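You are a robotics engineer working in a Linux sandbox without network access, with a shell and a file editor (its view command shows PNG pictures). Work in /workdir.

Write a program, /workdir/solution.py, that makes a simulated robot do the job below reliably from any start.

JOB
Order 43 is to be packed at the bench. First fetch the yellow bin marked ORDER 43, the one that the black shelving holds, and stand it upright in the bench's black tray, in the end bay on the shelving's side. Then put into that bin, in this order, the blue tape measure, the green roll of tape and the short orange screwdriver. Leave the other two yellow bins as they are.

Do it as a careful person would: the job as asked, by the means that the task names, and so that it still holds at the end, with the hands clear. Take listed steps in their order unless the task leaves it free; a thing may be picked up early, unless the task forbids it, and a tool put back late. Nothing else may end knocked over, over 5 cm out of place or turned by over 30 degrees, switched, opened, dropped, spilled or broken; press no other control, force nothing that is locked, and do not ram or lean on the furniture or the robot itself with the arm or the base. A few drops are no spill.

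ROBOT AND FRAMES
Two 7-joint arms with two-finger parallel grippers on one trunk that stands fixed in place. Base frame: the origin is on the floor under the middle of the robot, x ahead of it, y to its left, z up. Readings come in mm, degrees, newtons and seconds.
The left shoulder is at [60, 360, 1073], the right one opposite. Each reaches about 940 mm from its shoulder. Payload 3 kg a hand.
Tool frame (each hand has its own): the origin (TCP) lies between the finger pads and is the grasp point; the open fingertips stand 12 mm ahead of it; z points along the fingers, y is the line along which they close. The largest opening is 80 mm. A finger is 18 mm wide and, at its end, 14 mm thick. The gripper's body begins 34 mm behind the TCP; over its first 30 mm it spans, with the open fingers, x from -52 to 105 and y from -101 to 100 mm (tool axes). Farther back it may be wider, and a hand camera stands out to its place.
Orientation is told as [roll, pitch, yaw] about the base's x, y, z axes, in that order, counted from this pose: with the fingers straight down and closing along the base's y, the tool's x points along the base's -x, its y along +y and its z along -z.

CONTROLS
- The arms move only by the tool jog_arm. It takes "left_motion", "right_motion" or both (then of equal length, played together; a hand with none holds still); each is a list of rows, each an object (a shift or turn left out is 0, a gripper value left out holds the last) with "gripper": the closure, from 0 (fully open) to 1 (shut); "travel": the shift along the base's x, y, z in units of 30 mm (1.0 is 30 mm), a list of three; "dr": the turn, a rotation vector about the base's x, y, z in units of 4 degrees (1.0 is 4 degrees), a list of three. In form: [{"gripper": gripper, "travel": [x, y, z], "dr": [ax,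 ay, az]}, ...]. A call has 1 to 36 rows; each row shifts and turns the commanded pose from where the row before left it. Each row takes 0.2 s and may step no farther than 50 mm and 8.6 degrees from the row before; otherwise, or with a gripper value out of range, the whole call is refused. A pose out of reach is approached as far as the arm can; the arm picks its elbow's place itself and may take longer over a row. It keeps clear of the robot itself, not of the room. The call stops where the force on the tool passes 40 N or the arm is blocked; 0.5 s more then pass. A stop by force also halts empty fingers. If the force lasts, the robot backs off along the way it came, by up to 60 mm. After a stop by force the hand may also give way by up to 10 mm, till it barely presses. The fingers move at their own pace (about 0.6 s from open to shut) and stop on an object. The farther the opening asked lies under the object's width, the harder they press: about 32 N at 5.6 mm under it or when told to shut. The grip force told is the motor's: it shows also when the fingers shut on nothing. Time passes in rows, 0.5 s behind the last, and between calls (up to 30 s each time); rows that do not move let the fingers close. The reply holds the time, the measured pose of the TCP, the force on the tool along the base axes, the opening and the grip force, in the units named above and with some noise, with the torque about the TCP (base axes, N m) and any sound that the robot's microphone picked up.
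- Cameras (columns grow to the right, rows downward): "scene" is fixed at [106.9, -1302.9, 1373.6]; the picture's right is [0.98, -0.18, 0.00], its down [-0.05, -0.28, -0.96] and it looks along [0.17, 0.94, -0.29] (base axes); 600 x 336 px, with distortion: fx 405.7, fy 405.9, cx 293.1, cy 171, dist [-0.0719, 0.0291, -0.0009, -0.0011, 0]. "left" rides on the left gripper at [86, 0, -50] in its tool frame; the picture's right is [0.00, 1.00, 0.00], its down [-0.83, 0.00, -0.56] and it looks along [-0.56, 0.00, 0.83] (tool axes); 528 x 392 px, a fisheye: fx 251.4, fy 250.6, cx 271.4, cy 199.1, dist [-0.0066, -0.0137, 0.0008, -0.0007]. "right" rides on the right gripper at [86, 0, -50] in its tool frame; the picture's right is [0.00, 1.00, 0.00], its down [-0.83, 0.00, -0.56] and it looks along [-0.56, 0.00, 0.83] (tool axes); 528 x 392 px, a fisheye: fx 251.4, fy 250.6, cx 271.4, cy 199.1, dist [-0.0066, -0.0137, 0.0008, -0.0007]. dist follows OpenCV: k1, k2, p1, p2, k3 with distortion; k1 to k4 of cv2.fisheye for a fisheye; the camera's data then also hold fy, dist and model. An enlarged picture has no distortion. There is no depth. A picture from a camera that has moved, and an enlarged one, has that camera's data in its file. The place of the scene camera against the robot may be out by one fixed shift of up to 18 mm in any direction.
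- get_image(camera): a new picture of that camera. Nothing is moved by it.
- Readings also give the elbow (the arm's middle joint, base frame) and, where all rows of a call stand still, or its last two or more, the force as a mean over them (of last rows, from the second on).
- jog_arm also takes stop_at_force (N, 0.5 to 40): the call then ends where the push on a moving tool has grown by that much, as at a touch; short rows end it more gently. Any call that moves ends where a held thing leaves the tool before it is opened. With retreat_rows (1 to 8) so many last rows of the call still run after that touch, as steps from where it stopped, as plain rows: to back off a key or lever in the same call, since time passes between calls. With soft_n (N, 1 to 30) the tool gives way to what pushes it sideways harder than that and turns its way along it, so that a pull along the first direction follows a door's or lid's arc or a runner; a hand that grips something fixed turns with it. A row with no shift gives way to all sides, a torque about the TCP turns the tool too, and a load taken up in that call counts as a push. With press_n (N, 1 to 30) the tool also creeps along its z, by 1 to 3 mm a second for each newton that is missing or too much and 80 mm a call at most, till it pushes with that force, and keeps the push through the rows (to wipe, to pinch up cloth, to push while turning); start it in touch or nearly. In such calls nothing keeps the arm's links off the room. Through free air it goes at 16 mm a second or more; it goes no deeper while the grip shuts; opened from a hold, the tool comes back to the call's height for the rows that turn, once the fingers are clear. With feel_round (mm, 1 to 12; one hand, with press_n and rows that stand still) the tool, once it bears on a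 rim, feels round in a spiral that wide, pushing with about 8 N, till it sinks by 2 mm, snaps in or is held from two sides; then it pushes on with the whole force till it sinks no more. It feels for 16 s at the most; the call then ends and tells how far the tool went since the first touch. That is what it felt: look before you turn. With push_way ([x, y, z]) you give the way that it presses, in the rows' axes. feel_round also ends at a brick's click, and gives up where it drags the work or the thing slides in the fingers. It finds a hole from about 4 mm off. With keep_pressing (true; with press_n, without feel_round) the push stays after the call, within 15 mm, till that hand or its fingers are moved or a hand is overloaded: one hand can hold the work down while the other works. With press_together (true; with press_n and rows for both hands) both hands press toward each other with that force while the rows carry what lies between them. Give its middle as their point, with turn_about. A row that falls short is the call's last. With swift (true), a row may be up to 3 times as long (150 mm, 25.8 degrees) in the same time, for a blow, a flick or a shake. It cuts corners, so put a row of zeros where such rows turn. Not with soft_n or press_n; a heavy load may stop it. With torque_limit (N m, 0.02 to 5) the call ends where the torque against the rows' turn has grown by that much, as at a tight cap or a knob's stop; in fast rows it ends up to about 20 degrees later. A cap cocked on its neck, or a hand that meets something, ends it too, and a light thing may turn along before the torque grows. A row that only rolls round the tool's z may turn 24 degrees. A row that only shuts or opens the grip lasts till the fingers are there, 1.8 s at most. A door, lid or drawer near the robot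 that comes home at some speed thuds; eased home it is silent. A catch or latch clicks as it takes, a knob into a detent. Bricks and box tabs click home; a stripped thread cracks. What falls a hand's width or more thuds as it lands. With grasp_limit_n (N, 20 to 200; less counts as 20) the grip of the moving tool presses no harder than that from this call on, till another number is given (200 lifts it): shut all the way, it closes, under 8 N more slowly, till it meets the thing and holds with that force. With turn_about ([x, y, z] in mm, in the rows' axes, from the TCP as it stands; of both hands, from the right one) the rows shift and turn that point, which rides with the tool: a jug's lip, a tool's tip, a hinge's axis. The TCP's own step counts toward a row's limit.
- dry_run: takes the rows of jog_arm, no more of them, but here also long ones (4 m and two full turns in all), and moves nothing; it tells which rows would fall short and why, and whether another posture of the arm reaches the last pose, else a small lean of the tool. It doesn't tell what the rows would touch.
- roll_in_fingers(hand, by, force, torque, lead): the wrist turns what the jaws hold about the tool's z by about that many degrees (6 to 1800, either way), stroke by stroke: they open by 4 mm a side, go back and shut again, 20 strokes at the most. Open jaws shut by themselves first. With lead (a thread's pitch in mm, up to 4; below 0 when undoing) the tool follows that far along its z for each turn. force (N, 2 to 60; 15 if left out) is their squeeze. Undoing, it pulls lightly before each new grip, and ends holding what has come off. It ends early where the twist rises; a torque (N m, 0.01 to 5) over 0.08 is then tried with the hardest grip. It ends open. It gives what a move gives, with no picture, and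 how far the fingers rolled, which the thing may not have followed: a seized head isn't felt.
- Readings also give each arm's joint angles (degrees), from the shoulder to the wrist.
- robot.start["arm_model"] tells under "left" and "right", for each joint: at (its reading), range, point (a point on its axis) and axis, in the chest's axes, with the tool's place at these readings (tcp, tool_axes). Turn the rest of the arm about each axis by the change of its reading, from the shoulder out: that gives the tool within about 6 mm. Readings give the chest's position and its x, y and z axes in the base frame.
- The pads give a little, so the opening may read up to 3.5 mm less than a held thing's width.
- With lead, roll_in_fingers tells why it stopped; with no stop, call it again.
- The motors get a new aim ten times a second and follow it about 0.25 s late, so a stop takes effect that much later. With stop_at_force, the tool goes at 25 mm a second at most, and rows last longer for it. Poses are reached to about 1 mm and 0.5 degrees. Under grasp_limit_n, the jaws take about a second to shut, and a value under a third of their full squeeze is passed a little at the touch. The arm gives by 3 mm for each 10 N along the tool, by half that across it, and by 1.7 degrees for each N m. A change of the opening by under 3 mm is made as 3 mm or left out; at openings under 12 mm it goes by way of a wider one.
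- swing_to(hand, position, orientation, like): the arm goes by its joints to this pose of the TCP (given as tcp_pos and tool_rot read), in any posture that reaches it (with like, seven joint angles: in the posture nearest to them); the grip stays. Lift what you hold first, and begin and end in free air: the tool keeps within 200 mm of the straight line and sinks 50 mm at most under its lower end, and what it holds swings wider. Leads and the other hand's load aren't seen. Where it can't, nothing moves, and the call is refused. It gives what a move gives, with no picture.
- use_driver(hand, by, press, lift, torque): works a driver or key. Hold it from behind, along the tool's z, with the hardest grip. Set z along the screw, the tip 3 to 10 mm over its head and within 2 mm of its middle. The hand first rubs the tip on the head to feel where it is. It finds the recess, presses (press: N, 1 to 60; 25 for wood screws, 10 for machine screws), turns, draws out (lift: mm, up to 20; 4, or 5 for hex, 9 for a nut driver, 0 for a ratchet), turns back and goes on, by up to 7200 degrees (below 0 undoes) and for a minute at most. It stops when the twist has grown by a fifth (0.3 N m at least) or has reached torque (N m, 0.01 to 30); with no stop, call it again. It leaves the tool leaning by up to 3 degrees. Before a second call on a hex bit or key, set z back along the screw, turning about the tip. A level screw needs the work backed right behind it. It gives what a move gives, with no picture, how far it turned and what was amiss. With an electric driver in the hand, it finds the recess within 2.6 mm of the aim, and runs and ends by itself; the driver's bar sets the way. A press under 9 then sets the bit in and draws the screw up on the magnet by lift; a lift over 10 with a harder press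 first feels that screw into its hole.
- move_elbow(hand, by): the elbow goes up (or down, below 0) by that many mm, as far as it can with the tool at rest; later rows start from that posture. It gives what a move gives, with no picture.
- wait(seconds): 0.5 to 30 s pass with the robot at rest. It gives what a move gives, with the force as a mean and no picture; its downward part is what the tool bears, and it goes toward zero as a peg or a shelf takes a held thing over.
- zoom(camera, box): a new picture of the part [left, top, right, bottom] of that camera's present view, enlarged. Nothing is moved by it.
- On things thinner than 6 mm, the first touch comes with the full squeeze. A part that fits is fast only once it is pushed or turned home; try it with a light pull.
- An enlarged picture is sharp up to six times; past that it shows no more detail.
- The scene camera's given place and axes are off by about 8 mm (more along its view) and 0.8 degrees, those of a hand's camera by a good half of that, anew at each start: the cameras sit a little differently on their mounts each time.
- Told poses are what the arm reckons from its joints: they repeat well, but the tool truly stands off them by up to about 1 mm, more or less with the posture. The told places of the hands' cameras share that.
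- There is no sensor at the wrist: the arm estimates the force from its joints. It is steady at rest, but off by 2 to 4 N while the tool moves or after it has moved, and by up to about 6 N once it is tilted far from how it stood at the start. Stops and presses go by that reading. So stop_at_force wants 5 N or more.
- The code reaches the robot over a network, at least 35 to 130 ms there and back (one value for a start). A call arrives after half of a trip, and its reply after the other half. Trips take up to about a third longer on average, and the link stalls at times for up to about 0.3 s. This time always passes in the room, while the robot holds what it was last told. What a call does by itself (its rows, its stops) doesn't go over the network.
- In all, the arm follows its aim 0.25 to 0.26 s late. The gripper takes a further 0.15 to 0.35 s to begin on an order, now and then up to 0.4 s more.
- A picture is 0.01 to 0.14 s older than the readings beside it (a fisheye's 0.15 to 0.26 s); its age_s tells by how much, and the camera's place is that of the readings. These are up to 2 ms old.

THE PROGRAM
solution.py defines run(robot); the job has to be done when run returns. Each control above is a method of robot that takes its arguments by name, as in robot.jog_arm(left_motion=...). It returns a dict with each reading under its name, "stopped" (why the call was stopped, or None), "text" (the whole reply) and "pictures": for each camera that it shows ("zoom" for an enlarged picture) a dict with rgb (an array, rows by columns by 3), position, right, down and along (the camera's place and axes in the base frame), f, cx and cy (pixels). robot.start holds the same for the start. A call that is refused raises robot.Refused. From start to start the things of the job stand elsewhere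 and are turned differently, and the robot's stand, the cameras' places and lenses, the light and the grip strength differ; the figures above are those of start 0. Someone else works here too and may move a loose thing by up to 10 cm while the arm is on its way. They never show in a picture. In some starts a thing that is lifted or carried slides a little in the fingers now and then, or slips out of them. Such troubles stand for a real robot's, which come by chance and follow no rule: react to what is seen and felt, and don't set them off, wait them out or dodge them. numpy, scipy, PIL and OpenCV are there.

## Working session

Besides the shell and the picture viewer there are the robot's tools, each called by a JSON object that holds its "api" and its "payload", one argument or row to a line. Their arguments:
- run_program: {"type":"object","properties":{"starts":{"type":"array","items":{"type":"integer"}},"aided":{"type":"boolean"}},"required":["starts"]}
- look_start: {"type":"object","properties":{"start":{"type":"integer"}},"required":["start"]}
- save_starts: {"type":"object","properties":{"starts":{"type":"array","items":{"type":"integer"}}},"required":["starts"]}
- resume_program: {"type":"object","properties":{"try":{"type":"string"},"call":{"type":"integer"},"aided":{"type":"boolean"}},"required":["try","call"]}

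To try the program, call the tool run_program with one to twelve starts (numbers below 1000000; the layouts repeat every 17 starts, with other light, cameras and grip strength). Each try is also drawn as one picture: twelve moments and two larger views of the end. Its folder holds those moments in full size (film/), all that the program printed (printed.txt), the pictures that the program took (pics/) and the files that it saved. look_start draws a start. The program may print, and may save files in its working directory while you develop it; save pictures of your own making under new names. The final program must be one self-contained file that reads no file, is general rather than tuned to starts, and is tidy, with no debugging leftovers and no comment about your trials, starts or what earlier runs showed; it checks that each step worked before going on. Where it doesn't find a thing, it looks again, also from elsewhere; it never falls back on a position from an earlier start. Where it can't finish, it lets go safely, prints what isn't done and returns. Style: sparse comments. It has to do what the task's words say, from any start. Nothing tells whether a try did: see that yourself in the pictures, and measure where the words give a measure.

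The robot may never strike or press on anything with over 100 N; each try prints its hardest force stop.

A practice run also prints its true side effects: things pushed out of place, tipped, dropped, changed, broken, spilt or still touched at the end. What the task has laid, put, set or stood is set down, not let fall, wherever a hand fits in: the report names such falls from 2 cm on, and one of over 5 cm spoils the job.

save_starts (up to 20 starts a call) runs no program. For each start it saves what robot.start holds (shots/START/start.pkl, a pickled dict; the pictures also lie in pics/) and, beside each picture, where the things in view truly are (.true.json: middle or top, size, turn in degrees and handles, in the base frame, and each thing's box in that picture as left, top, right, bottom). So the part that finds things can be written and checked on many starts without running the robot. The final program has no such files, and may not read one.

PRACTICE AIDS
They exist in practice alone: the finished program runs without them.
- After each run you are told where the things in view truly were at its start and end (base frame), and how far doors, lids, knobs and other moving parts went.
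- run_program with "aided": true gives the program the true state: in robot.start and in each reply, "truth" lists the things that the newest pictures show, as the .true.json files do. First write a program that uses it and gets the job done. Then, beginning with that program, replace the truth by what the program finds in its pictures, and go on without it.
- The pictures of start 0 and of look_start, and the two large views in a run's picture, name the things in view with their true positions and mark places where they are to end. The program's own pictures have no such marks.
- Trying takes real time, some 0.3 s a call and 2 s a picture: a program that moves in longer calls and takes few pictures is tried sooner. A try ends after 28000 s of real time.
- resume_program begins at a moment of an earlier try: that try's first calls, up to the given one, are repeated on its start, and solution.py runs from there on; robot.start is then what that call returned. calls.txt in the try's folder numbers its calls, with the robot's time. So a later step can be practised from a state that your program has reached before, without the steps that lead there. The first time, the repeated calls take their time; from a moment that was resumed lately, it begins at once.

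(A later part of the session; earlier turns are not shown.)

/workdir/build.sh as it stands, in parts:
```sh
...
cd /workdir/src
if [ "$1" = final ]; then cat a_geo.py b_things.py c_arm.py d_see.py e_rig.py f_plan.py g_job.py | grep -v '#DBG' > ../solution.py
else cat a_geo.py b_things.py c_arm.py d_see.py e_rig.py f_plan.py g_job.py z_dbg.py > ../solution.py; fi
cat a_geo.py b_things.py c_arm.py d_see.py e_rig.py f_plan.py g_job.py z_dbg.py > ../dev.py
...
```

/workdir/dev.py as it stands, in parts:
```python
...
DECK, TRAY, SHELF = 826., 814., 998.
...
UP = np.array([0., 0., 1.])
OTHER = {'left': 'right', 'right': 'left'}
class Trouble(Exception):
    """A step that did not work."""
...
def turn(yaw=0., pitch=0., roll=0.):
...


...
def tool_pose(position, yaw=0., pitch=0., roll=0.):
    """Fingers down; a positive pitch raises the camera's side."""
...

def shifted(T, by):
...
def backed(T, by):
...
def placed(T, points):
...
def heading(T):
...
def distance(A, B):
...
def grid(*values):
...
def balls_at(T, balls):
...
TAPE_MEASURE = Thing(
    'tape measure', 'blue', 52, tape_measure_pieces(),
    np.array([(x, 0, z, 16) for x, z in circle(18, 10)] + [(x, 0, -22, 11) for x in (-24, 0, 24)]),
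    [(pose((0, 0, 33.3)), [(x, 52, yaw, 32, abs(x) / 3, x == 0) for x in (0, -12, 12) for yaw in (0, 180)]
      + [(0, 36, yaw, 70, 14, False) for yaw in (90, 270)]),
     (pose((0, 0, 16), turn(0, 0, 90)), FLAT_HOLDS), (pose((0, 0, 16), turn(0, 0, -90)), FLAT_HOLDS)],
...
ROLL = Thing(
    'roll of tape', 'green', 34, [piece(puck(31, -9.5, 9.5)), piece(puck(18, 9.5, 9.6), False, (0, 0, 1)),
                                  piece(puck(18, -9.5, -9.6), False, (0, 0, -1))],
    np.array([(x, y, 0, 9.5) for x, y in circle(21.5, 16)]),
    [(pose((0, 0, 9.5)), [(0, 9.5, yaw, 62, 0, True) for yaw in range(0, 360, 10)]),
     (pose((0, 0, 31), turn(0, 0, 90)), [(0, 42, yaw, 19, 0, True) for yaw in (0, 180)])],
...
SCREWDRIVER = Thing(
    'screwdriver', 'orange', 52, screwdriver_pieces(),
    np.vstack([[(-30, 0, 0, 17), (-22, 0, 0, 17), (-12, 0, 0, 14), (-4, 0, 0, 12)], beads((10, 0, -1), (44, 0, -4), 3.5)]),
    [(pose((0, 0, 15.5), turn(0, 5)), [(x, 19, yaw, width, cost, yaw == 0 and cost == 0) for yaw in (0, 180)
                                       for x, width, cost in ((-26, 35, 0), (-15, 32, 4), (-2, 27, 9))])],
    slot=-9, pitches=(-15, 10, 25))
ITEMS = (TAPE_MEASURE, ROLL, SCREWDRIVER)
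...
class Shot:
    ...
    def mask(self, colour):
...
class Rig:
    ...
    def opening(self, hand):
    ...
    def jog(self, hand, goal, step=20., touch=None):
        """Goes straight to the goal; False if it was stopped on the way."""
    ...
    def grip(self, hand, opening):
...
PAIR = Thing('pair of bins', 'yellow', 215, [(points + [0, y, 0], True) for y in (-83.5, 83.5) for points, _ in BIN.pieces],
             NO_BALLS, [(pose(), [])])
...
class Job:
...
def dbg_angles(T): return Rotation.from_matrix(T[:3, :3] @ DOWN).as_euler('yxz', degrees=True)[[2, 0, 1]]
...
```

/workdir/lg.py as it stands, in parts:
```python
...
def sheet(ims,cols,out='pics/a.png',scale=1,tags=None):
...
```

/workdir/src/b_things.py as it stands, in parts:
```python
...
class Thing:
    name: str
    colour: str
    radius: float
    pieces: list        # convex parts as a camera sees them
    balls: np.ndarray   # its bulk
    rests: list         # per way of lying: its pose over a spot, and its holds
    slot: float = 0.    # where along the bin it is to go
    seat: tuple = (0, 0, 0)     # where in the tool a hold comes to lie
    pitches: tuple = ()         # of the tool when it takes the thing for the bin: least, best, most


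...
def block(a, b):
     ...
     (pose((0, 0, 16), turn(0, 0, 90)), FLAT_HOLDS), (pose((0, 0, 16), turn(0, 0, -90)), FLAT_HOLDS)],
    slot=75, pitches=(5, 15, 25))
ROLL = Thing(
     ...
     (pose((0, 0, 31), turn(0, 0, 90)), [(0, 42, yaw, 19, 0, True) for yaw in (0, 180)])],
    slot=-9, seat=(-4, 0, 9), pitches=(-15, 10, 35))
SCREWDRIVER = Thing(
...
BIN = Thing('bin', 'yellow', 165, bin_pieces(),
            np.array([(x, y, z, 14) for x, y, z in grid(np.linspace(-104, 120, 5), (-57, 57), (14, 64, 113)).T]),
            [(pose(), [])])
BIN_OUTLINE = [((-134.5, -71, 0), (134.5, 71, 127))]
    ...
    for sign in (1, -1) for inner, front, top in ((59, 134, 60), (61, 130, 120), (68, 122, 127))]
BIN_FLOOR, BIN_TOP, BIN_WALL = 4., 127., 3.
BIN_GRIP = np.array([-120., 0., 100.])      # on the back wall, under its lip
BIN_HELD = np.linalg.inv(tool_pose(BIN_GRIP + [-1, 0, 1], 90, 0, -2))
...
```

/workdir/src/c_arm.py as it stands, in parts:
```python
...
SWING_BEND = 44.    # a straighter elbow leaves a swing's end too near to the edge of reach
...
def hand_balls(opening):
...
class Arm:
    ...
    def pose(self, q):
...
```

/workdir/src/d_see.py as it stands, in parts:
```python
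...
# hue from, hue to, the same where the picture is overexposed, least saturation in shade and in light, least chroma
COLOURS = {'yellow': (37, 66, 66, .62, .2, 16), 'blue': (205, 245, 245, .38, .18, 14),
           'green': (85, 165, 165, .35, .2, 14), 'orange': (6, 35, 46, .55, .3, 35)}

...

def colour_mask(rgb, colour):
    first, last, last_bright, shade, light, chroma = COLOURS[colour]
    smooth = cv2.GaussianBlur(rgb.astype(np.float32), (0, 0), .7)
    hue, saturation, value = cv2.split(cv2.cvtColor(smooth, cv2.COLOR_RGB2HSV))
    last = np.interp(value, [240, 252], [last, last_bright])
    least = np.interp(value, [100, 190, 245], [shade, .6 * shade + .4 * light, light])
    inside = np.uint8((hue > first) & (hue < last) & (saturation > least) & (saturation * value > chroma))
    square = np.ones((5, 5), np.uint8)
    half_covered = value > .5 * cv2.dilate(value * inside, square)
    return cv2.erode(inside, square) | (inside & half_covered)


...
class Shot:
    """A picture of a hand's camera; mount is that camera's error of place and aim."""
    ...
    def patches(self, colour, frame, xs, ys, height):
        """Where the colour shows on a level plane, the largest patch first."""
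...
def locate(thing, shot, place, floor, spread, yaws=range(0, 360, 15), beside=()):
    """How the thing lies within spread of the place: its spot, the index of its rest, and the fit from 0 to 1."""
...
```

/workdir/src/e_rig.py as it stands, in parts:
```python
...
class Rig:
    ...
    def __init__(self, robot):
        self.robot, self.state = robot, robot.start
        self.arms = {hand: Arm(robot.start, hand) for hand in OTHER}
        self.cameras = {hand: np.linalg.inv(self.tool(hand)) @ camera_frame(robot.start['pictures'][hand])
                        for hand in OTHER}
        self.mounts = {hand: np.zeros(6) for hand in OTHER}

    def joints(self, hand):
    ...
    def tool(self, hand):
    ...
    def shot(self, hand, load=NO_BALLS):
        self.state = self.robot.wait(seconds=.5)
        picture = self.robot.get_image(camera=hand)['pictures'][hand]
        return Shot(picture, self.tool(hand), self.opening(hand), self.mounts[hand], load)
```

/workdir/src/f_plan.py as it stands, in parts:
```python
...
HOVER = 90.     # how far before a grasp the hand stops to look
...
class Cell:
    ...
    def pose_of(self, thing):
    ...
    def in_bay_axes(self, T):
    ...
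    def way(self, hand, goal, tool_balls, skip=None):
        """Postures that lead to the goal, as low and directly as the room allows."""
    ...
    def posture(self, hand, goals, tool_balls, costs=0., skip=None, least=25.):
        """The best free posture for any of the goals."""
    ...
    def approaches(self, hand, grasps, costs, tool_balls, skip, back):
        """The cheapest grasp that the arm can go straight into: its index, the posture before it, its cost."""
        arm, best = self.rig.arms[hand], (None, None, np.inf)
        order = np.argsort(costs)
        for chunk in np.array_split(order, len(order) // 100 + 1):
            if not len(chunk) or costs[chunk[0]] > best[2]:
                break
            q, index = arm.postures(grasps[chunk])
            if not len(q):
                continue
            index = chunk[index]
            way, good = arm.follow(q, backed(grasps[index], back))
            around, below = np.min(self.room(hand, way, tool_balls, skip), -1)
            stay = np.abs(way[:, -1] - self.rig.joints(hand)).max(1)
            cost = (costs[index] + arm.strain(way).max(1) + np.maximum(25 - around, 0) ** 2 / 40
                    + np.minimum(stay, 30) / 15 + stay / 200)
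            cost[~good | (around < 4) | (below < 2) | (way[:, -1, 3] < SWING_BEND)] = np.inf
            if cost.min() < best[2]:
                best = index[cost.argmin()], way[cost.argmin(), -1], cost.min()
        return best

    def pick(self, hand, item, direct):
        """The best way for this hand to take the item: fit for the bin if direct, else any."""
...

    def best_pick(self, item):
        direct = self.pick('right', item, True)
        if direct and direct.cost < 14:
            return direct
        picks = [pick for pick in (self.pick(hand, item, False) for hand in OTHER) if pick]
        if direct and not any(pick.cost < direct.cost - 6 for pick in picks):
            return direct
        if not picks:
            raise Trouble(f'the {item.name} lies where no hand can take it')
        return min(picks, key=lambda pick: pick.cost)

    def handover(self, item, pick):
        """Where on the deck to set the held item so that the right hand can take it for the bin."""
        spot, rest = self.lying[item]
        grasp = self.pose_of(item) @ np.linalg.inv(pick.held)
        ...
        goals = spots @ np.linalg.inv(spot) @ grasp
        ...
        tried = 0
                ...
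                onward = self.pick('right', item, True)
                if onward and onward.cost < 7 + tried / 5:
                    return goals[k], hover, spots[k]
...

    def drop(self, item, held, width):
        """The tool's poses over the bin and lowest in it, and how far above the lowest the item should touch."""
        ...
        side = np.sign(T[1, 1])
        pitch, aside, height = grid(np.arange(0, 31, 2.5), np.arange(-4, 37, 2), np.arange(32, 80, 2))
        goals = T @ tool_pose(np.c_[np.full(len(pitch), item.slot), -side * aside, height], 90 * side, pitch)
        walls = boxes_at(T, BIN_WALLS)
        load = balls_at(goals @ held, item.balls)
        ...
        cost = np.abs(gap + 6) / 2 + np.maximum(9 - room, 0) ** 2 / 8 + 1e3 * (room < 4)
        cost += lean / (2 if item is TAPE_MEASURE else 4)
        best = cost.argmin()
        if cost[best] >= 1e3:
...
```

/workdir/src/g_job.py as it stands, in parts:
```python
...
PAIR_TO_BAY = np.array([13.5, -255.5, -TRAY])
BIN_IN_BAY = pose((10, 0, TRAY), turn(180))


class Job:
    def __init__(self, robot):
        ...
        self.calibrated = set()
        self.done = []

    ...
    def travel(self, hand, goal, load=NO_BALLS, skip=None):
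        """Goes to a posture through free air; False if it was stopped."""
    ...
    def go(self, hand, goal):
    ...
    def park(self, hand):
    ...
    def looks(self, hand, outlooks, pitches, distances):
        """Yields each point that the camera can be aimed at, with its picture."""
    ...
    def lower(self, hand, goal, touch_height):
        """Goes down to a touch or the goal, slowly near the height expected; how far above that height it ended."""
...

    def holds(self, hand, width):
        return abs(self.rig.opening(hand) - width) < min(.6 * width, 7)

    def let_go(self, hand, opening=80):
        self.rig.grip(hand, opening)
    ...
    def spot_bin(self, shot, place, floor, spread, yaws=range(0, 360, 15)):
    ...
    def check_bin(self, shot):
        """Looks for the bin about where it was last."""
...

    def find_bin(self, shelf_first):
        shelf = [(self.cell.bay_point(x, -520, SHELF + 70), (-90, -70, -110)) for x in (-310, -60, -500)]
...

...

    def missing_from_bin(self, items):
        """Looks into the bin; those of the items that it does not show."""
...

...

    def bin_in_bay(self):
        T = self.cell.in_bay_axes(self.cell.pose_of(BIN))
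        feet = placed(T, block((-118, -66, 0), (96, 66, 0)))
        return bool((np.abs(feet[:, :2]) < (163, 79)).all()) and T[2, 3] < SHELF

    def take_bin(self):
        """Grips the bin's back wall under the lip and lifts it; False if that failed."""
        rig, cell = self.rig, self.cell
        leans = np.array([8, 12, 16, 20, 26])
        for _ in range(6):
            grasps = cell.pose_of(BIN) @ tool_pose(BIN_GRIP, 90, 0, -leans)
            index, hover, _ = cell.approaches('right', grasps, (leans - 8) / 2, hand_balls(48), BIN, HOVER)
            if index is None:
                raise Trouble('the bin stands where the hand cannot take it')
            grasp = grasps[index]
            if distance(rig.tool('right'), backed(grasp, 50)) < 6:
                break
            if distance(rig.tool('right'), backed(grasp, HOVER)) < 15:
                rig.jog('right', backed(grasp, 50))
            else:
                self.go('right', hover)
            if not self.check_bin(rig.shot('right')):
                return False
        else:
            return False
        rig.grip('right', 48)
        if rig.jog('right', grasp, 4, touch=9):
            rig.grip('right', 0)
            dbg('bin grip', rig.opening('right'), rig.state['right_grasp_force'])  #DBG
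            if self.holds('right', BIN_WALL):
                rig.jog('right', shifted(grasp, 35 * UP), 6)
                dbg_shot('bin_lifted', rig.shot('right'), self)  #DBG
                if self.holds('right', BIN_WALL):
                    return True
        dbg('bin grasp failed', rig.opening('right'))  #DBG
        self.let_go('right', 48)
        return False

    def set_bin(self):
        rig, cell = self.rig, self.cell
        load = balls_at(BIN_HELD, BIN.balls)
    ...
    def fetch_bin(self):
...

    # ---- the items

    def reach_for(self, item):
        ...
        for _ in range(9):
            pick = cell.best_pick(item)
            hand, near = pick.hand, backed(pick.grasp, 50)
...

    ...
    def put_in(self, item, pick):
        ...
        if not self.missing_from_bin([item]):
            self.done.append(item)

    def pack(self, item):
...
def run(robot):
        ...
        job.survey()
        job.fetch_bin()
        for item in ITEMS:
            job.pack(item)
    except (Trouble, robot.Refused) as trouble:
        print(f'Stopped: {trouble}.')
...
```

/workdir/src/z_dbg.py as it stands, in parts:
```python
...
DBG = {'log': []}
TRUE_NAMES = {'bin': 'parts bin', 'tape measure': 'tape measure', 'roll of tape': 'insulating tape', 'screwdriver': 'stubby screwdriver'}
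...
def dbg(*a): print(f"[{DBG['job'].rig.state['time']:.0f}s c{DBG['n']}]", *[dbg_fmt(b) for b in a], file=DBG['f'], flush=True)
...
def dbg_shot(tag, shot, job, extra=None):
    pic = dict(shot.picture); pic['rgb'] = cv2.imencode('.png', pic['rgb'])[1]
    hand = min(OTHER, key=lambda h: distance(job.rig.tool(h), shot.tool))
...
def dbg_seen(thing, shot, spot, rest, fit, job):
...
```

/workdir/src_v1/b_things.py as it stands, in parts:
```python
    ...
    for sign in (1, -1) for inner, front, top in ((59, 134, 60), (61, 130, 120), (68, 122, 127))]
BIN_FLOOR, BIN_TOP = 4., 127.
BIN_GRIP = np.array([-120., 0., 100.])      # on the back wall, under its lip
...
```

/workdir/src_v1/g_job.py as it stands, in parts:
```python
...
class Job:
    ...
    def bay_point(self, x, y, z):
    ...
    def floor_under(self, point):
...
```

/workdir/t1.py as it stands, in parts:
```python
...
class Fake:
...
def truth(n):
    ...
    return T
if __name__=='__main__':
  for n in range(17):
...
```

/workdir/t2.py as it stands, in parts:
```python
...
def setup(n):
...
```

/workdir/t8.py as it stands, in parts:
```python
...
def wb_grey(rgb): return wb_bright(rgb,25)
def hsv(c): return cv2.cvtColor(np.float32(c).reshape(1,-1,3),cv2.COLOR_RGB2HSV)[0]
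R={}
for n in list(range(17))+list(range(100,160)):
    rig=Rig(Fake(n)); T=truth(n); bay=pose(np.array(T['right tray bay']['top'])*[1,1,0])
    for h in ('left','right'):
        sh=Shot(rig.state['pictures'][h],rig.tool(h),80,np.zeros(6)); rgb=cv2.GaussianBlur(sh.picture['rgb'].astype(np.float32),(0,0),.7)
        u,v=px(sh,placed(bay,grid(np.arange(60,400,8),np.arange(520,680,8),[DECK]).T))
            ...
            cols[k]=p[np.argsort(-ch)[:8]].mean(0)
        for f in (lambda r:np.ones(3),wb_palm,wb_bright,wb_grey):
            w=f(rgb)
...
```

```bash
cd /workdir; cp -r src src_v2; cat > ed1.py <<'E'
import re
def sub(f,a,b,n=1):
    s=open('src/'+f).read(); assert s.count(a)==n,(f,a,s.count(a)); open('src/'+f,'w').write(s.replace(a,b))
if __name__=='__main__':
  sub('d_see.py',"'blue': (205, 245, 245, .38, .18, 14)","'blue': (216, 248, 248, .38, .18, 15)")
  sub('d_see.py','''def colour_mask(rgb, colour):''','''def white_balance(rgb):
    """The gains that make the picture's bright, nearly grey parts grey."""
    pixels = rgb.reshape(-1, 3) + 1.
    grey = pixels[(pixels.max(1) < 245) & (pixels.min(1) > .72 * pixels.max(1))]
    bright = grey[grey.sum(1) >= np.percentile(grey.sum(1), 85)]
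    white = np.median(bright / bright.sum(1, keepdims=True), 0)
    return white.max() / white


def colour_mask(rgb, colour):''')
  sub('e_rig.py','''        self.mounts = {hand: np.zeros(6) for hand in OTHER}
''','''        self.gains = {hand: white_balance(robot.start['pictures'][hand]['rgb']) for hand in OTHER}
        self.mounts = {hand: np.zeros(6) for hand in OTHER}
''')
  sub('e_rig.py','''        return Shot(picture,''','''        picture = dict(picture, rgb=np.minimum(picture['rgb'] * self.gains[hand], 255))
        return Shot(picture,''')
  sub('z_dbg.py',"cv2.imencode('.png', pic['rgb'])","cv2.imencode('.png', np.uint8(np.round(pic['rgb'])))")
E
python3 ed1.py; ./build.sh; sed -i 's/for f in (lambda r:np.ones(3),wb_palm,wb_bright,wb_grey):/for f in (wb_bright,wb_new):/; s/^def hsv(c)/def wb_new(rgb): return 1\/white_balance(sh.picture["rgb"])\ndef hsv(c)/' t8.py; python3 t8.py
cat > t10.py <<'E'
# far detection on start pictures, with white balance
from t1 import *
from multiprocessing import Pool
def one(n):
    cv2.setNumThreads(1)
    job=Job(Fake(n)); rig,cell=job.rig,job.cell; T=truth(n); bay=np.array(T['right tray bay']['top'])*[1,1,0]; cell.bay=pose(bay); out=[]
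    for h in ('left','right'):
        pic=rig.state['pictures'][h]; pic=dict(pic,rgb=np.minimum(pic['rgb']*rig.gains[h],255))
        sh=Shot(pic,rig.tool(h),80,np.zeros(6))
        if h=='left':
            spot,_,fit=locate(PAIR,sh,np.array((430,-50,900)),TRAY,220,(-8,0,8)); out.append(('pair',n,h,fit,0,0))
        for it in ITEMS:
            tr=T[TRUE_NAMES[it.name]]
            pl=sh.patches(it.colour,cell.bay,np.arange(-160,560,3),np.arange(-130,680,3),DECK+25)
            f=[locate(it,sh,p,DECK,30) for p in pl[:3]]
            d=[np.linalg.norm(s[:2,3]-tr['centre'][:2]) for s,_,_ in f]
            out.append((it.name,n,h,max([x[2] for x,e in zip(f,d) if e<35],default=0),max([x[2] for x,e in zip(f,d) if e>=35],default=0),len(pl)))
    return out
if __name__=='__main__':
    R=sum(Pool(4).map(one,list(range(100,160))),[])
    for k in ('pair',*[i.name for i in ITEMS]):
        for h in ('left','right'):
            a=np.array([r[3:] for r in R if r[0]==k and r[2]==h])
            if len(a): print(k,h,'true',np.percentile(a[:,0]*100,[0,5,25,50,100]).round(),'false',np.percentile(a[:,1]*100,[50,75,95,100]).round(),'patches',np.percentile(a[:,2],[50,95,100]))
    print([r for r in R if r[4]>.35])
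E
nproc; time python3 t10.py
```

```text
('mat', 'wb_bright') 154 H [ 92 186 205 213 217] S [ 6 10 21 29 33] V [11 23 34 53 90] C [ 2  4  7 12 19]
('mat', 'wb_new') 154 H [ 85 186 205 213 218] S [ 6 10 21 29 33] V [11 24 35 57 96] C [ 2  4  7 12 21]
('roll', 'wb_bright') 154 H [ 87  92 108 123 139] S [ 0 42 53 67 74] V [ 33  49  76 110 165] C [ 0 26 41 55 70]
('roll', 'wb_new') 154 H [ 87  91 107 123 126] S [ 0 42 53 67 74] V [ 34  49  78 115 175] C [ 0 26 42 57 73]
('scr', 'wb_bright') 154 H [ 17  19  21  23 263] S [ 3 52 65 71 74] V [ 39  81 141 183 210] C [  2  49  91 121 127]
('scr', 'wb_new') 154 H [ 17  19  21  23 267] S [ 3 51 65 71 74] V [ 39  83 146 189 220] C [  2  50  93 125 138]
('tape', 'wb_bright') 154 H [ 24 223 224 230 240] S [ 7 28 53 63 70] V [ 30  46  93 133 179] C [  7  13  51  74 107]
('tape', 'wb_new') 154 H [ 24 223 224 230 240] S [ 8 28 53 63 70] V [ 30  47  94 140 190] C [  7  14  53  77 115]
2
pair left true [94. 95. 96. 97. 98.] false [0. 0. 0. 0.] patches [0. 0. 0.]
tape measure left true [ 0.  0. 48. 59. 71.] false [ 0.  0.  0. 11.] patches [1. 1. 4.]
tape measure right true [ 0.  0.  0. 41. 67.] false [ 0.  0. 15. 50.] patches [1. 1. 4.]
roll of tape left true [59. 61. 69. 73. 86.] false [0. 0. 0. 0.] patches [1. 1. 1.]
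roll of tape right true [ 0. 48. 56. 66. 80.] false [ 0.  0.  0. 59.] patches [1. 1. 1.]
screwdriver left true [ 0.  0. 62. 66. 76.] false [ 0.  0. 73. 78.] patches [1. 1. 2.]
screwdriver right true [ 0.  0. 53. 65. 74.] false [ 0.  0. 17. 79.] patches [1. 2. 4.]
[('screwdriver', 103, 'left', 0, np.float32(0.76137966), 1), ('screwdriver', 107, 'left', 0, np.float32(0.7672492), 1), ('screwdriver', 108, 'left', 0, np.float32(0.7821633), 1), ('screwdriver', 109, 'right', 0, np.float32(0.3990595), 1), ('screwdriver', 118, 'left', 0, np.float32(0.7038914), 1), ('screwdriver', 120, 'left', 0, np.float32(0.71896005), 1), ('roll of tape', 125, 'right', 0, np.float32(0.5853945), 1), ('screwdriver', 127, 'right', np.float32(0.70672774), np.float32(0.55662966), 4), ('tape measure', 130, 'right', 0, np.float32(0.50019234), 1), ('screwdriver', 135, 'left', 0, np.float32(0.7318875), 1), ('screwdriver', 141, 'left', 0, np.float32(0.71631205), 1), ('screwdriver', 146, 'right', 0, np.float32(0.78655916), 1), ('screwdriver', 152, 'left', 0, np.float32(0.6578646), 1), ('tape measure', 155, 'right', 0, np.float32(0.42393857), 1), ('screwdriver', 158, 'left', 0, np.float32(0.68295926), 1)]
real	1m0.925s
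user	1m59.635s
sys	0m0.550s
```

```bash
cd /workdir; cat > t11.py <<'E'
from t1 import *
from lg import sheet
ims=[];tags=[]
for n,h,it in ((127,'right',SCREWDRIVER),(125,'right',ROLL),(130,'right',TAPE_MEASURE),(103,'left',SCREWDRIVER),(146,'right',SCREWDRIVER),(155,'right',TAPE_MEASURE)):
    job=Job(Fake(n)); rig,cell=job.rig,job.cell; T=truth(n); bay=np.array(T['right tray bay']['top'])*[1,1,0]; cell.bay=pose(bay)
    pic=rig.state['pictures'][h]; pic=dict(pic,rgb=np.minimum(pic['rgb']*rig.gains[h],255)); sh=Shot(pic,rig.tool(h),80,np.zeros(6))
    pl=sh.patches(it.colour,cell.bay,np.arange(-160,560,3),np.arange(-130,680,3),DECK+25); tr=T[TRUE_NAMES[it.name]]
    print(n,it.name,'true',np.array(tr['centre'])-bay,tr['yaw'],[((s[:2,3]-bay[:2]).round(),round(heading(s)),r,round(float(f),2)) for s,r,f in (locate(it,sh,p,DECK,30) for p in pl[:3])])
    im=np.uint8(pic['rgb']).copy(); im[sh.mask(it.colour)>0]=(255,0,255); ims.append(im[:,:,::-1]); tags.append(f'{n} {it.name}')
sheet(ims,3,tags=tags)
E
python3 t11.py
```

```text
127 screwdriver true [437. 330. 842.] -116.0 [(array([-91., 225.]), -100, 0, 0.56), (array([ -9., 389.]), -89, 0, 0.47), (array([431., 329.]), -119, 0, 0.71)]
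125 roll of tape true [399. 287. 835.] 136.0 [(array([371., 266.]), 39, 0, 0.59)]
130 tape measure true [295. 108. 859.] -177.0 [(array([326., 129.]), 165, 2, 0.5)]
103 screwdriver true [247. 169. 842.] -109.0 [(array([263., 202.]), 64, 0, 0.76)]
146 screwdriver true [454. 287. 842.] 58.0 [(array([445., 230.]), -18, 0, 0.79)]
155 tape measure true [338. 230. 859.] -138.0 [(array([413., 232.]), -139, 1, 0.42)]
```

View /workdir/pics/a.png

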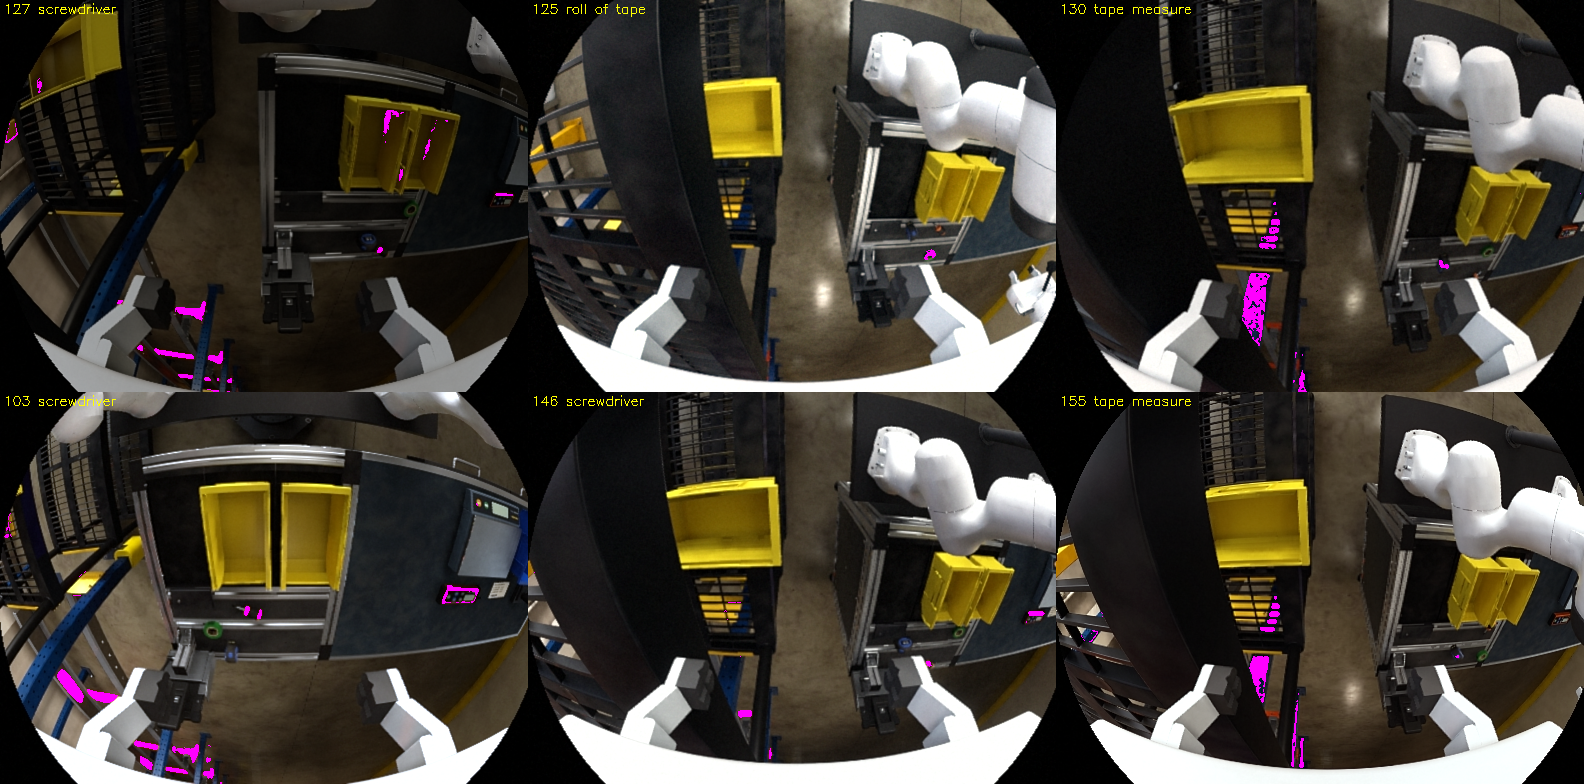

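```bash
cd /workdir; cat > ed2.py <<'E'
from ed1 import sub
sub('d_see.py',"'yellow': (37, 66, 66","'yellow': (32, 66, 66")
sub('d_see.py',"'orange': (6, 35, 46","'orange': (6, 30, 46")
# planner
sub('f_plan.py','''            cost[~good | (around < 4) | (below < 2) | (way[:, -1, 3] < SWING_BEND)] = np.inf
''','''            stretched = way[:, -1, 3] < SWING_BEND - 8 * (stay < 25)
            cost[~good | stretched | (around < 4) | (below < 2)] = np.inf
''')
sub('f_plan.py','''    def best_pick(self, item):
        direct''','''    def best_pick(self, item, hand_there=None):
        """A grip that suits the bin if one is easy; the left hand goes on with an item once it has come for it."""
        begun = hand_there == 'left' and self.pick('left', item, False)
        if begun:
            return begun
        direct''')
sub('f_plan.py','''                if onward and onward.cost < 7 + tried / 5:''','''                if onward and onward.cost < 7 + tried / 5 and onward.hover[3] > SWING_BEND + 8:''')
sub('f_plan.py','''        pitch, aside, height = grid(np.arange(0, 31, 2.5), np.arange(-4, 37, 2), np.arange(32, 80, 2))
        goals = T @ tool_pose(np.c_[np.full(len(pitch), item.slot), -side * aside, height], 90 * side, pitch)
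''','''        along, pitch, aside, height = grid(item.slots, np.arange(0, 31, 2.5), np.arange(-4, 37, 2), np.arange(32, 80, 2))
        goals = T @ tool_pose(np.c_[along, -side * aside, height], 90 * side, pitch)
''')
sub('f_plan.py','''        cost += lean / (2 if item is TAPE_MEASURE else 4)
''','''        cost += lean / (2 if item is TAPE_MEASURE else 4) + np.abs(along - item.slots[0]) / 8
''')
sub('b_things.py','''    slot: float = 0.    # where along the bin it is to go
''','''    slots: tuple = ()   # where along the bin it may go, the best first
''')
sub('b_things.py','slot=75,','slots=(75, 62, 50),')
sub('b_things.py','slot=-9,','slots=(-9,),',2)
E
python3 ed2.py; ./build.sh; cat > t12.py <<'E'
from t2 import *
job=setup(0); cell=job.cell
for it in ITEMS:
  for r,(rest,holds) in enumerate(it.rests):
    for x,h,yaw,w,c,ok in (holds[:1] if len(holds)>12 else holds):
      if not ok: continue
      o=f'{it.name[:4]} r{r} yaw{yaw} w{w}'
      for p in (it.pitches[0],it.pitches[1],it.pitches[2]):
        held=np.linalg.inv(tool_pose((x,0,h),yaw,p)@pose(np.negative(it.seat)))@rest; t=time.time()
        try:
            a,g,touch=cell.drop(it,held,w); o+=f" | p{p}: {placed(np.linalg.inv(cell.pose_of(BIN)),g[None,:3,3])[0].round()} p{dbg_angles(g)[1]:.0f} t{touch:.0f}"
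        except Trouble: o+=f' | p{p}: NO'
      print(o,f'{time.time()-t:.1f}s')
E
python3 t12.py
```

```text
tape r0 yaw0 w32 | p5: [75. 18. 50.] p5 t6 | p15: [75. 18. 50.] p15 t6 | p25: [75. 22. 52.] p20 t6 0.4s
tape r0 yaw180 w32 | p5: [75. 18. 50.] p5 t6 | p15: [75. 18. 50.] p15 t6 | p25: [75. 22. 52.] p20 t6 0.4s
tape r1 yaw0 w67 | p5: [62. 20. 46.] p5 t-23 | p15: [50. 20. 42.] p15 t-19 | p25: [50. 22. 40.] p18 t-15 0.4s
tape r1 yaw90 w71 | p5: [50. 22. 46.] p5 t-23 | p15: [50. 20. 42.] p15 t-19 | p25: [50. 22. 42.] p18 t-17 0.4s
tape r1 yaw180 w67 | p5: [62. 20. 46.] p5 t-23 | p15: [50. 20. 42.] p15 t-19 | p25: [50. 22. 40.] p18 t-15 0.4s
tape r1 yaw270 w71 | p5: [50. 22. 46.] p5 t-23 | p15: [50. 20. 42.] p15 t-19 | p25: [50. 22. 42.] p18 t-17 0.4s
tape r2 yaw0 w67 | p5: [62. 20. 46.] p5 t-23 | p15: [50. 20. 42.] p15 t-19 | p25: [50. 22. 40.] p18 t-15 0.3s
tape r2 yaw90 w71 | p5: [50. 22. 46.] p5 t-23 | p15: [50. 20. 42.] p15 t-19 | p25: [50. 22. 42.] p18 t-17 0.3s
tape r2 yaw180 w67 | p5: [62. 20. 46.] p5 t-23 | p15: [50. 20. 42.] p15 t-19 | p25: [50. 22. 40.] p18 t-15 0.3s
tape r2 yaw270 w71 | p5: [50. 22. 46.] p5 t-23 | p15: [50. 20. 42.] p15 t-19 | p25: [50. 22. 42.] p18 t-17 0.3s
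roll r0 yaw0 w62 | p-15: [-9. 28. 38.] p20 t-2 | p10: [-9. 26. 36.] p20 t-9 | p35: [-9. 26. 36.] p20 t-7 0.1s
roll r1 yaw0 w19 | p-15: [-9. 22. 50.] p0 t4 | p10: [-9. 14. 50.] p10 t6 | p35: [-9. 26. 50.] p25 t5 0.1s
roll r1 yaw180 w19 | p-15: [-9. 22. 50.] p0 t4 | p10: [-9. 14. 50.] p10 t6 | p35: [-9. 26. 50.] p25 t5 0.1s
scre r0 yaw0 w35 | p-15: [-9. 24. 44.] p12 t6 | p10: [-9. 34. 34.] p25 t2 | p25: [-9. 34. 34.] p25 t-11 0.1s
```

```bash
cd /workdir; cat > ed3.py <<'E'
from ed1 import sub
s=open('src/g_job.py').read()
a=s.index('    def find_bin(self'); b=s.index('    def missing_from_bin')
s=s[:a]+'''    def find_bin(self):
        shelf = [(self.cell.bay_point(x, -520, SHELF + 70), (-90, -70, -110)) for x in (-310, -60, -500)]
        tray = [(self.cell.bay_point(0, 0, TRAY + 70), yaws) for yaws in ((70, 50), (0, -20))]
        on_shelf = BIN not in self.cell.lying or self.cell.pose_of(BIN)[2, 3] == SHELF
        for point, shot in self.looks('right', shelf + tray if on_shelf else tray + shelf, (0, -12, 12), (370, 430)):
            if self.spot_bin(shot, point, point[2] - 70, 170):
                return
        raise Trouble('the bin was not found')

    def spot_item(self, item, shot, near=None, least=.4):
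        """Looks for the item at the patches of its colour and notes it; the fit, or 0 if that is under the least."""
        cell = self.cell
        places = shot.patches(item.colour, cell.bay, np.arange(-160, 560, 3), np.arange(-130, 680, 3), DECK + 25)
        if near is not None:
            places = [place for place in places if np.linalg.norm((place - near)[:2]) < 150]
        found = [locate(item, shot, place, cell.floor_under(place), 30) for place in places[:4]]
        spot, rest, fit = max(found, key=lambda result: result[2], default=(pose(), 0, 0))
        dbg_seen(item, shot, spot, rest, fit, self)  #DBG
        if fit < least:
            return 0
        cell.lying[item] = spot, rest
        return fit

    def find_item(self, item):
        """Looks over the deck from several sides, noting all the items that are still to be packed."""
        self.park('left')
        outlooks = [(self.cell.bay_point(x, y, DECK + 20), yaws) for x, y, yaws in (
            (330, 250, (10, 30)), (330, 380, (60, 90)), (300, 100, (-60, -40)), (200, 150, (170, 150)),
            (100, 250, (90, 60)))]
        best = {other: .35 for other in ITEMS if other not in self.done}
        for _, shot in self.looks('right', outlooks, (0, 12, -12), (340, 400)):
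            best = {other: max(fit, self.spot_item(other, shot, least=fit)) for other, fit in best.items()}
            if best[item] > .55:
                break
        if item not in self.cell.lying:
            raise Trouble(f'the {item.name} was not found')

'''+s[b:]
a=s.index('    def bin_in_bay(self'); b=s.index('    # ---- the items')
s=s[:a]+'''    def bin_in_bay(self):
        T = self.cell.in_bay_axes(self.cell.pose_of(BIN))
        return (np.abs(placed(T, block(*BIN_OUTLINE[0]))[:, :2]) < BAY_HALF).all() and T[2, 3] < SHELF

    def take_bin(self):
        """Grips the bin's back wall under the lip and lifts it; False if that failed."""
        rig, cell = self.rig, self.cell
        leans = np.array([8, 12, 16, 20, 26]) - (0 if cell.pose_of(BIN)[2, 3] == SHELF else 6)
        for _ in range(6):
            grasps = cell.pose_of(BIN) @ tool_pose(BIN_GRIP, 90, 0, -leans)
            index, hover, _ = cell.approaches('right', grasps, leans / 2, hand_balls(48), BIN, HOVER)
            if index is None:
                raise Trouble('the bin stands where the hand cannot take it')
            grasp = grasps[index]
            if distance(rig.tool('right'), backed(grasp, 50)) < 6:
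                break
            if distance(rig.tool('right'), backed(grasp, HOVER)) < 15:
                rig.jog('right', backed(grasp, 50))
            else:
                self.go('right', hover)
            if not self.check_bin(rig.shot('right')):
                return False
        else:
            return False
        rig.grip('right', 48)
        if rig.jog('right', grasp, 4, touch=9):
            rig.grip('right', 0)
            dbg('bin grip', rig.opening('right'), rig.state['right_grasp_force'])  #DBG
            if self.holds_bin():
                rig.jog('right', shifted(grasp, 35 * UP), 6)
                dbg_shot('bin_lifted', rig.shot('right'), self)  #DBG
                if self.holds_bin():
                    return True
        dbg('bin grasp failed', rig.opening('right'))  #DBG
        self.let_go('right', 48)
        return False

    def holds_bin(self):
        return 1.2 < self.rig.opening('right') < 12

    def set_bin(self):
        rig, cell = self.rig, self.cell
        load = balls_at(BIN_HELD, BIN.balls)
        goal = cell.bay @ BIN_IN_BAY @ np.linalg.inv(BIN_HELD)
        if distance(rig.tool('right'), goal) > 150:
            above = cell.posture('right', shifted(goal, 190 * UP)[None], np.vstack([hand_balls(0), load]), skip=BIN)
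            arrived = self.travel('right', above, load, BIN) or self.holds_bin() and self.travel('right', above, load, BIN)
            if not self.holds_bin():
                dbg('bin lost', rig.opening('right'))  #DBG
                return rig.grip('right', 80)
            if not arrived:
                raise Trouble('the arm was stopped with the bin')
        dbg_shot('bin_above', rig.shot('right'), self)  #DBG
        rig.jog('right', shifted(goal, 40 * UP), 12)
        if self.lower('right', shifted(goal, -10 * UP), 10) > 12:     # it hangs askew and has to settle
            rig.jog('right', shifted(goal, 3 * UP), 3, touch=20)
        cell.lying[BIN] = cell.bay @ BIN_IN_BAY, 0
        self.let_go('right', 48)

    def stand_bin(self):
        """Takes the bin from where it was last seen, until it is seen to stand in its bay."""
        for _ in range(6):
            if self.bin_in_bay():
                self.done.add(BIN)
                return
            self.done.discard(BIN)
            self.park('left')
            if self.take_bin():
                self.set_bin()
            self.find_bin()
        raise Trouble('the bin could not be stood in its bay')

'''+s[b:]
open('src/g_job.py','w').write(s)
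sub('g_job.py','self.done = []','self.done = set()')
sub('g_job.py','self.done.append(item)','self.done.add(item)')
sub('g_job.py','''    def holds(self, hand, width):
        return abs(self.rig.opening(hand) - width) < min(.6 * width, 7)

''','')
sub('g_job.py','cell.best_pick(item)','cell.best_pick(item, seen_by)')
sub('g_job.py','''        job.fetch_bin()
        for item in ITEMS:
            job.pack(item)
''','''        job.find_bin()
        job.stand_bin()
        for item in ITEMS:
            job.pack(item)
            job.stand_bin()
        dbg_extra(job)  #DBG
''')
sub('g_job.py','BIN_IN_BAY = pose((10, 0, TRAY), turn(180))','BIN_IN_BAY = pose((10, 0, TRAY), turn(180))\nBAY_HALF = 165, 82')
sub('b_things.py','BIN_FLOOR, BIN_TOP, BIN_WALL = 4., 127., 3.','BIN_FLOOR, BIN_TOP = 4., 127.')
open('src/z_dbg.py','a').write('''
def dbg_extra(job):
    if not EXTRA: return
    global BIN_IN_BAY
    keep = BIN_IN_BAY
    BIN_IN_BAY = pose((-28, 10, TRAY), turn(181)); dbg('EXTRA displace')
    if job.take_bin(): job.set_bin()
    BIN_IN_BAY = keep; job.find_bin(); dbg('EXTRA in bay', job.bin_in_bay()); job.stand_bin()
    dbg('missing', [i.name for i in job.missing_from_bin(ITEMS)])
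EXTRA = True
''')
E
python3 ed3.py; ./build.sh; grep -h "bin grip" runs/01*/dbg.txt | sort | uniq -c | head -3; grep -h " grip " runs/0*/dbg.txt | awk '{print $(NF-1)}' | sort -n | uniq -c | head -8; grep -h "failed" runs/0*/dbg.txt | head
```

```text
      1 [46s c32] bin grip 2.90 31.90
      2 [48s c33] bin grip 2.90 22.20
      1 [50s c33] bin grip 2.80 24.40
      1 0.00
      2 2.80
      7 2.90
      1 3.00
      2 31.00
      1 31.80
      8 31.90
      3 32.00
[317s c214] grasp failed 0.00
[241s c159] grasp failed 42.00
[288s c187] grasp failed 42.00
[143s c90] grasp failed 0.00
```

{"api": "run_program", "payload": {
  "starts": [127,111,115,1],
  "aided": true
}}

```text
start 127: the program ran to its end; ended at 421 s after 296 calls; force stops 0; side effects: none; picture: runs/021_start127/film.png
truly, at the start (base frame, mm): parts bin middle [120.0, -833.0, 1061.0], turned -179.0 degrees; right tray bay top [433.0, -306.0, 814.0], turned -90.0 degrees; tape measure middle [801.0, -51.0, 859.0], turned -85.0 degrees; insulating tape middle [667.0, 98.0, 835.0], turned 62.0 degrees; stubby screwdriver middle [870.0, 24.0, 842.0], turned -116.0 degrees
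truly, at the end (base frame, mm): parts bin middle [442.0, -306.0, 877.0], turned 90.0 degrees; right tray bay top [433.0, -306.0, 814.0], turned -90.0 degrees; tape measure middle [367.0, -324.0, 851.0], turned 90.0 degrees; yellow bin top [455.0, -306.0, 818.0], turned 90.0 degrees; insulating tape middle [451.0, -335.0, 827.0], turned 8.0 degrees; stubby screwdriver middle [451.0, -317.0, 854.0], turned 91.0 degrees
truly, parts that move: tare key slides from 0 (shut) to 2 (open) mm: -0 at the start, -0 to -0 on the way, -0 at the end; clamp lever turns from 0 (shut) to 75 (open) degrees: 0 at the start, 0 to 0 on the way, 0 at the end; tablet holder slides from 0 (shut) to 60 (open) mm: -0 at the start, -0 to -0 on the way, -0 at the end
Order 43 is packed.

start 111: the program ran to its end; ended at 491 s after 337 calls; force stops 0; side effects: none; picture: runs/021_start111/film.png
truly, at the start (base frame, mm): parts bin middle [120.0, -833.0, 1061.0], turned -179.0 degrees; right tray bay top [433.0, -306.0, 814.0], turned -90.0 degrees; tape measure middle [843.0, -157.0, 859.0], turned 104.0 degrees; yellow bin top [120.0, -819.0, 1002.0], turned -179.0 degrees; insulating tape middle [690.0, -61.0, 835.0], turned -9.0 degrees; stubby screwdriver middle [882.0, 35.0, 842.0], turned -110.0 degrees
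truly, at the end (base frame, mm): parts bin middle [443.0, -303.0, 877.0], turned 90.0 degrees; right tray bay top [433.0, -306.0, 814.0], turned -90.0 degrees; tape measure middle [367.0, -324.0, 851.0], turned 90.0 degrees; yellow bin top [456.0, -303.0, 818.0], turned 90.0 degrees; insulating tape middle [452.0, -328.0, 827.0], turned -54.0 degrees; stubby screwdriver middle [455.0, -314.0, 846.0], turned 82.0 degrees
truly, parts that move: tare key slides from 0 (shut) to 2 (open) mm: -0 at the start, -0 to -0 on the way, -0 at the end; clamp lever turns from 0 (shut) to 75 (open) degrees: 0 at the start, 0 to 0 on the way, 0 at the end; tablet holder slides from 0 (shut) to 60 (open) mm: -0 at the start, -0 to -0 on the way, -0 at the end; remote power key slides from 0 (shut) to 2 (open) mm: -0 at the start, -0 to -0 on the way, -0 at the end; lift key slides from 0 (shut) to 2 (open) mm: -0 at the start, -0 to -0 on the way, -0 at the end
Order 43 is packed.

start 115: the program ran to its end; ended at 448 s after 307 calls; force stops 0; side effects: none; picture: runs/021_start115/film.png
truly, at the start (base frame, mm): parts bin middle [120.0, -783.0, 1061.0], turned -179.0 degrees; right tray bay top [433.0, -256.0, 814.0], turned -90.0 degrees; tape measure middle [709.0, -161.0, 859.0], turned 28.0 degrees; yellow bin top [120.0, -769.0, 1002.0], turned -179.0 degrees; insulating tape middle [839.0, 179.0, 835.0], turned 117.0 degrees; stubby screwdriver middle [898.0, 23.0, 842.0], turned 156.0 degrees
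truly, at the end (base frame, mm): parts bin middle [442.0, -255.0, 877.0], turned 90.0 degrees; right tray bay top [433.0, -256.0, 814.0], turned -90.0 degrees; tape measure middle [367.0, -273.0, 851.0], turned 90.0 degrees; yellow bin top [455.0, -255.0, 818.0], turned 90.0 degrees; insulating tape middle [451.0, -280.0, 827.0], turned -21.0 degrees; stubby screwdriver middle [451.0, -267.0, 849.0], turned 89.0 degrees
truly, parts that move: clamp lever turns from 0 (shut) to 75 (open) degrees: 0 at the start, 0 to 0 on the way, 0 at the end; tablet holder slides from 0 (shut) to 60 (open) mm: -0 at the start, -0 to -0 on the way, -0 at the end
Order 43 is packed.

start 1: the program ran to its end; ended at 374 s after 258 calls; force stops 0; side effects: none; picture: runs/021_start1/film.png
truly, at the start (base frame, mm): parts bin middle [170.0, -783.0, 1061.0], turned -179.0 degrees; right tray bay top [483.0, -256.0, 814.0], turned -90.0 degrees; tape measure middle [906.0, -148.0, 859.0], turned 177.0 degrees; yellow bin top [170.0, -769.0, 1002.0], turned -179.0 degrees; insulating tape middle [816.0, -205.0, 835.0], turned 103.0 degrees; stubby screwdriver middle [730.0, -87.0, 842.0], turned -109.0 degrees
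truly, at the end (base frame, mm): parts bin middle [491.0, -254.0, 877.0], turned 90.0 degrees; right tray bay top [483.0, -256.0, 814.0], turned -90.0 degrees; tape measure middle [414.0, -276.0, 851.0], turned 90.0 degrees; yellow bin top [505.0, -254.0, 818.0], turned 90.0 degrees; insulating tape middle [493.0, -279.0, 827.0], turned -129.0 degrees; stubby screwdriver middle [492.0, -263.0, 853.0], turned 91.0 degrees
truly, parts that move: clamp lever turns from 0 (shut) to 75 (open) degrees: 0 at the start, 0 to 0 on the way, 0 at the end; tablet holder slides from 0 (shut) to 60 (open) mm: -0 at the start, -0 to -0 on the way, -0 at the end
Order 43 is packed.
```

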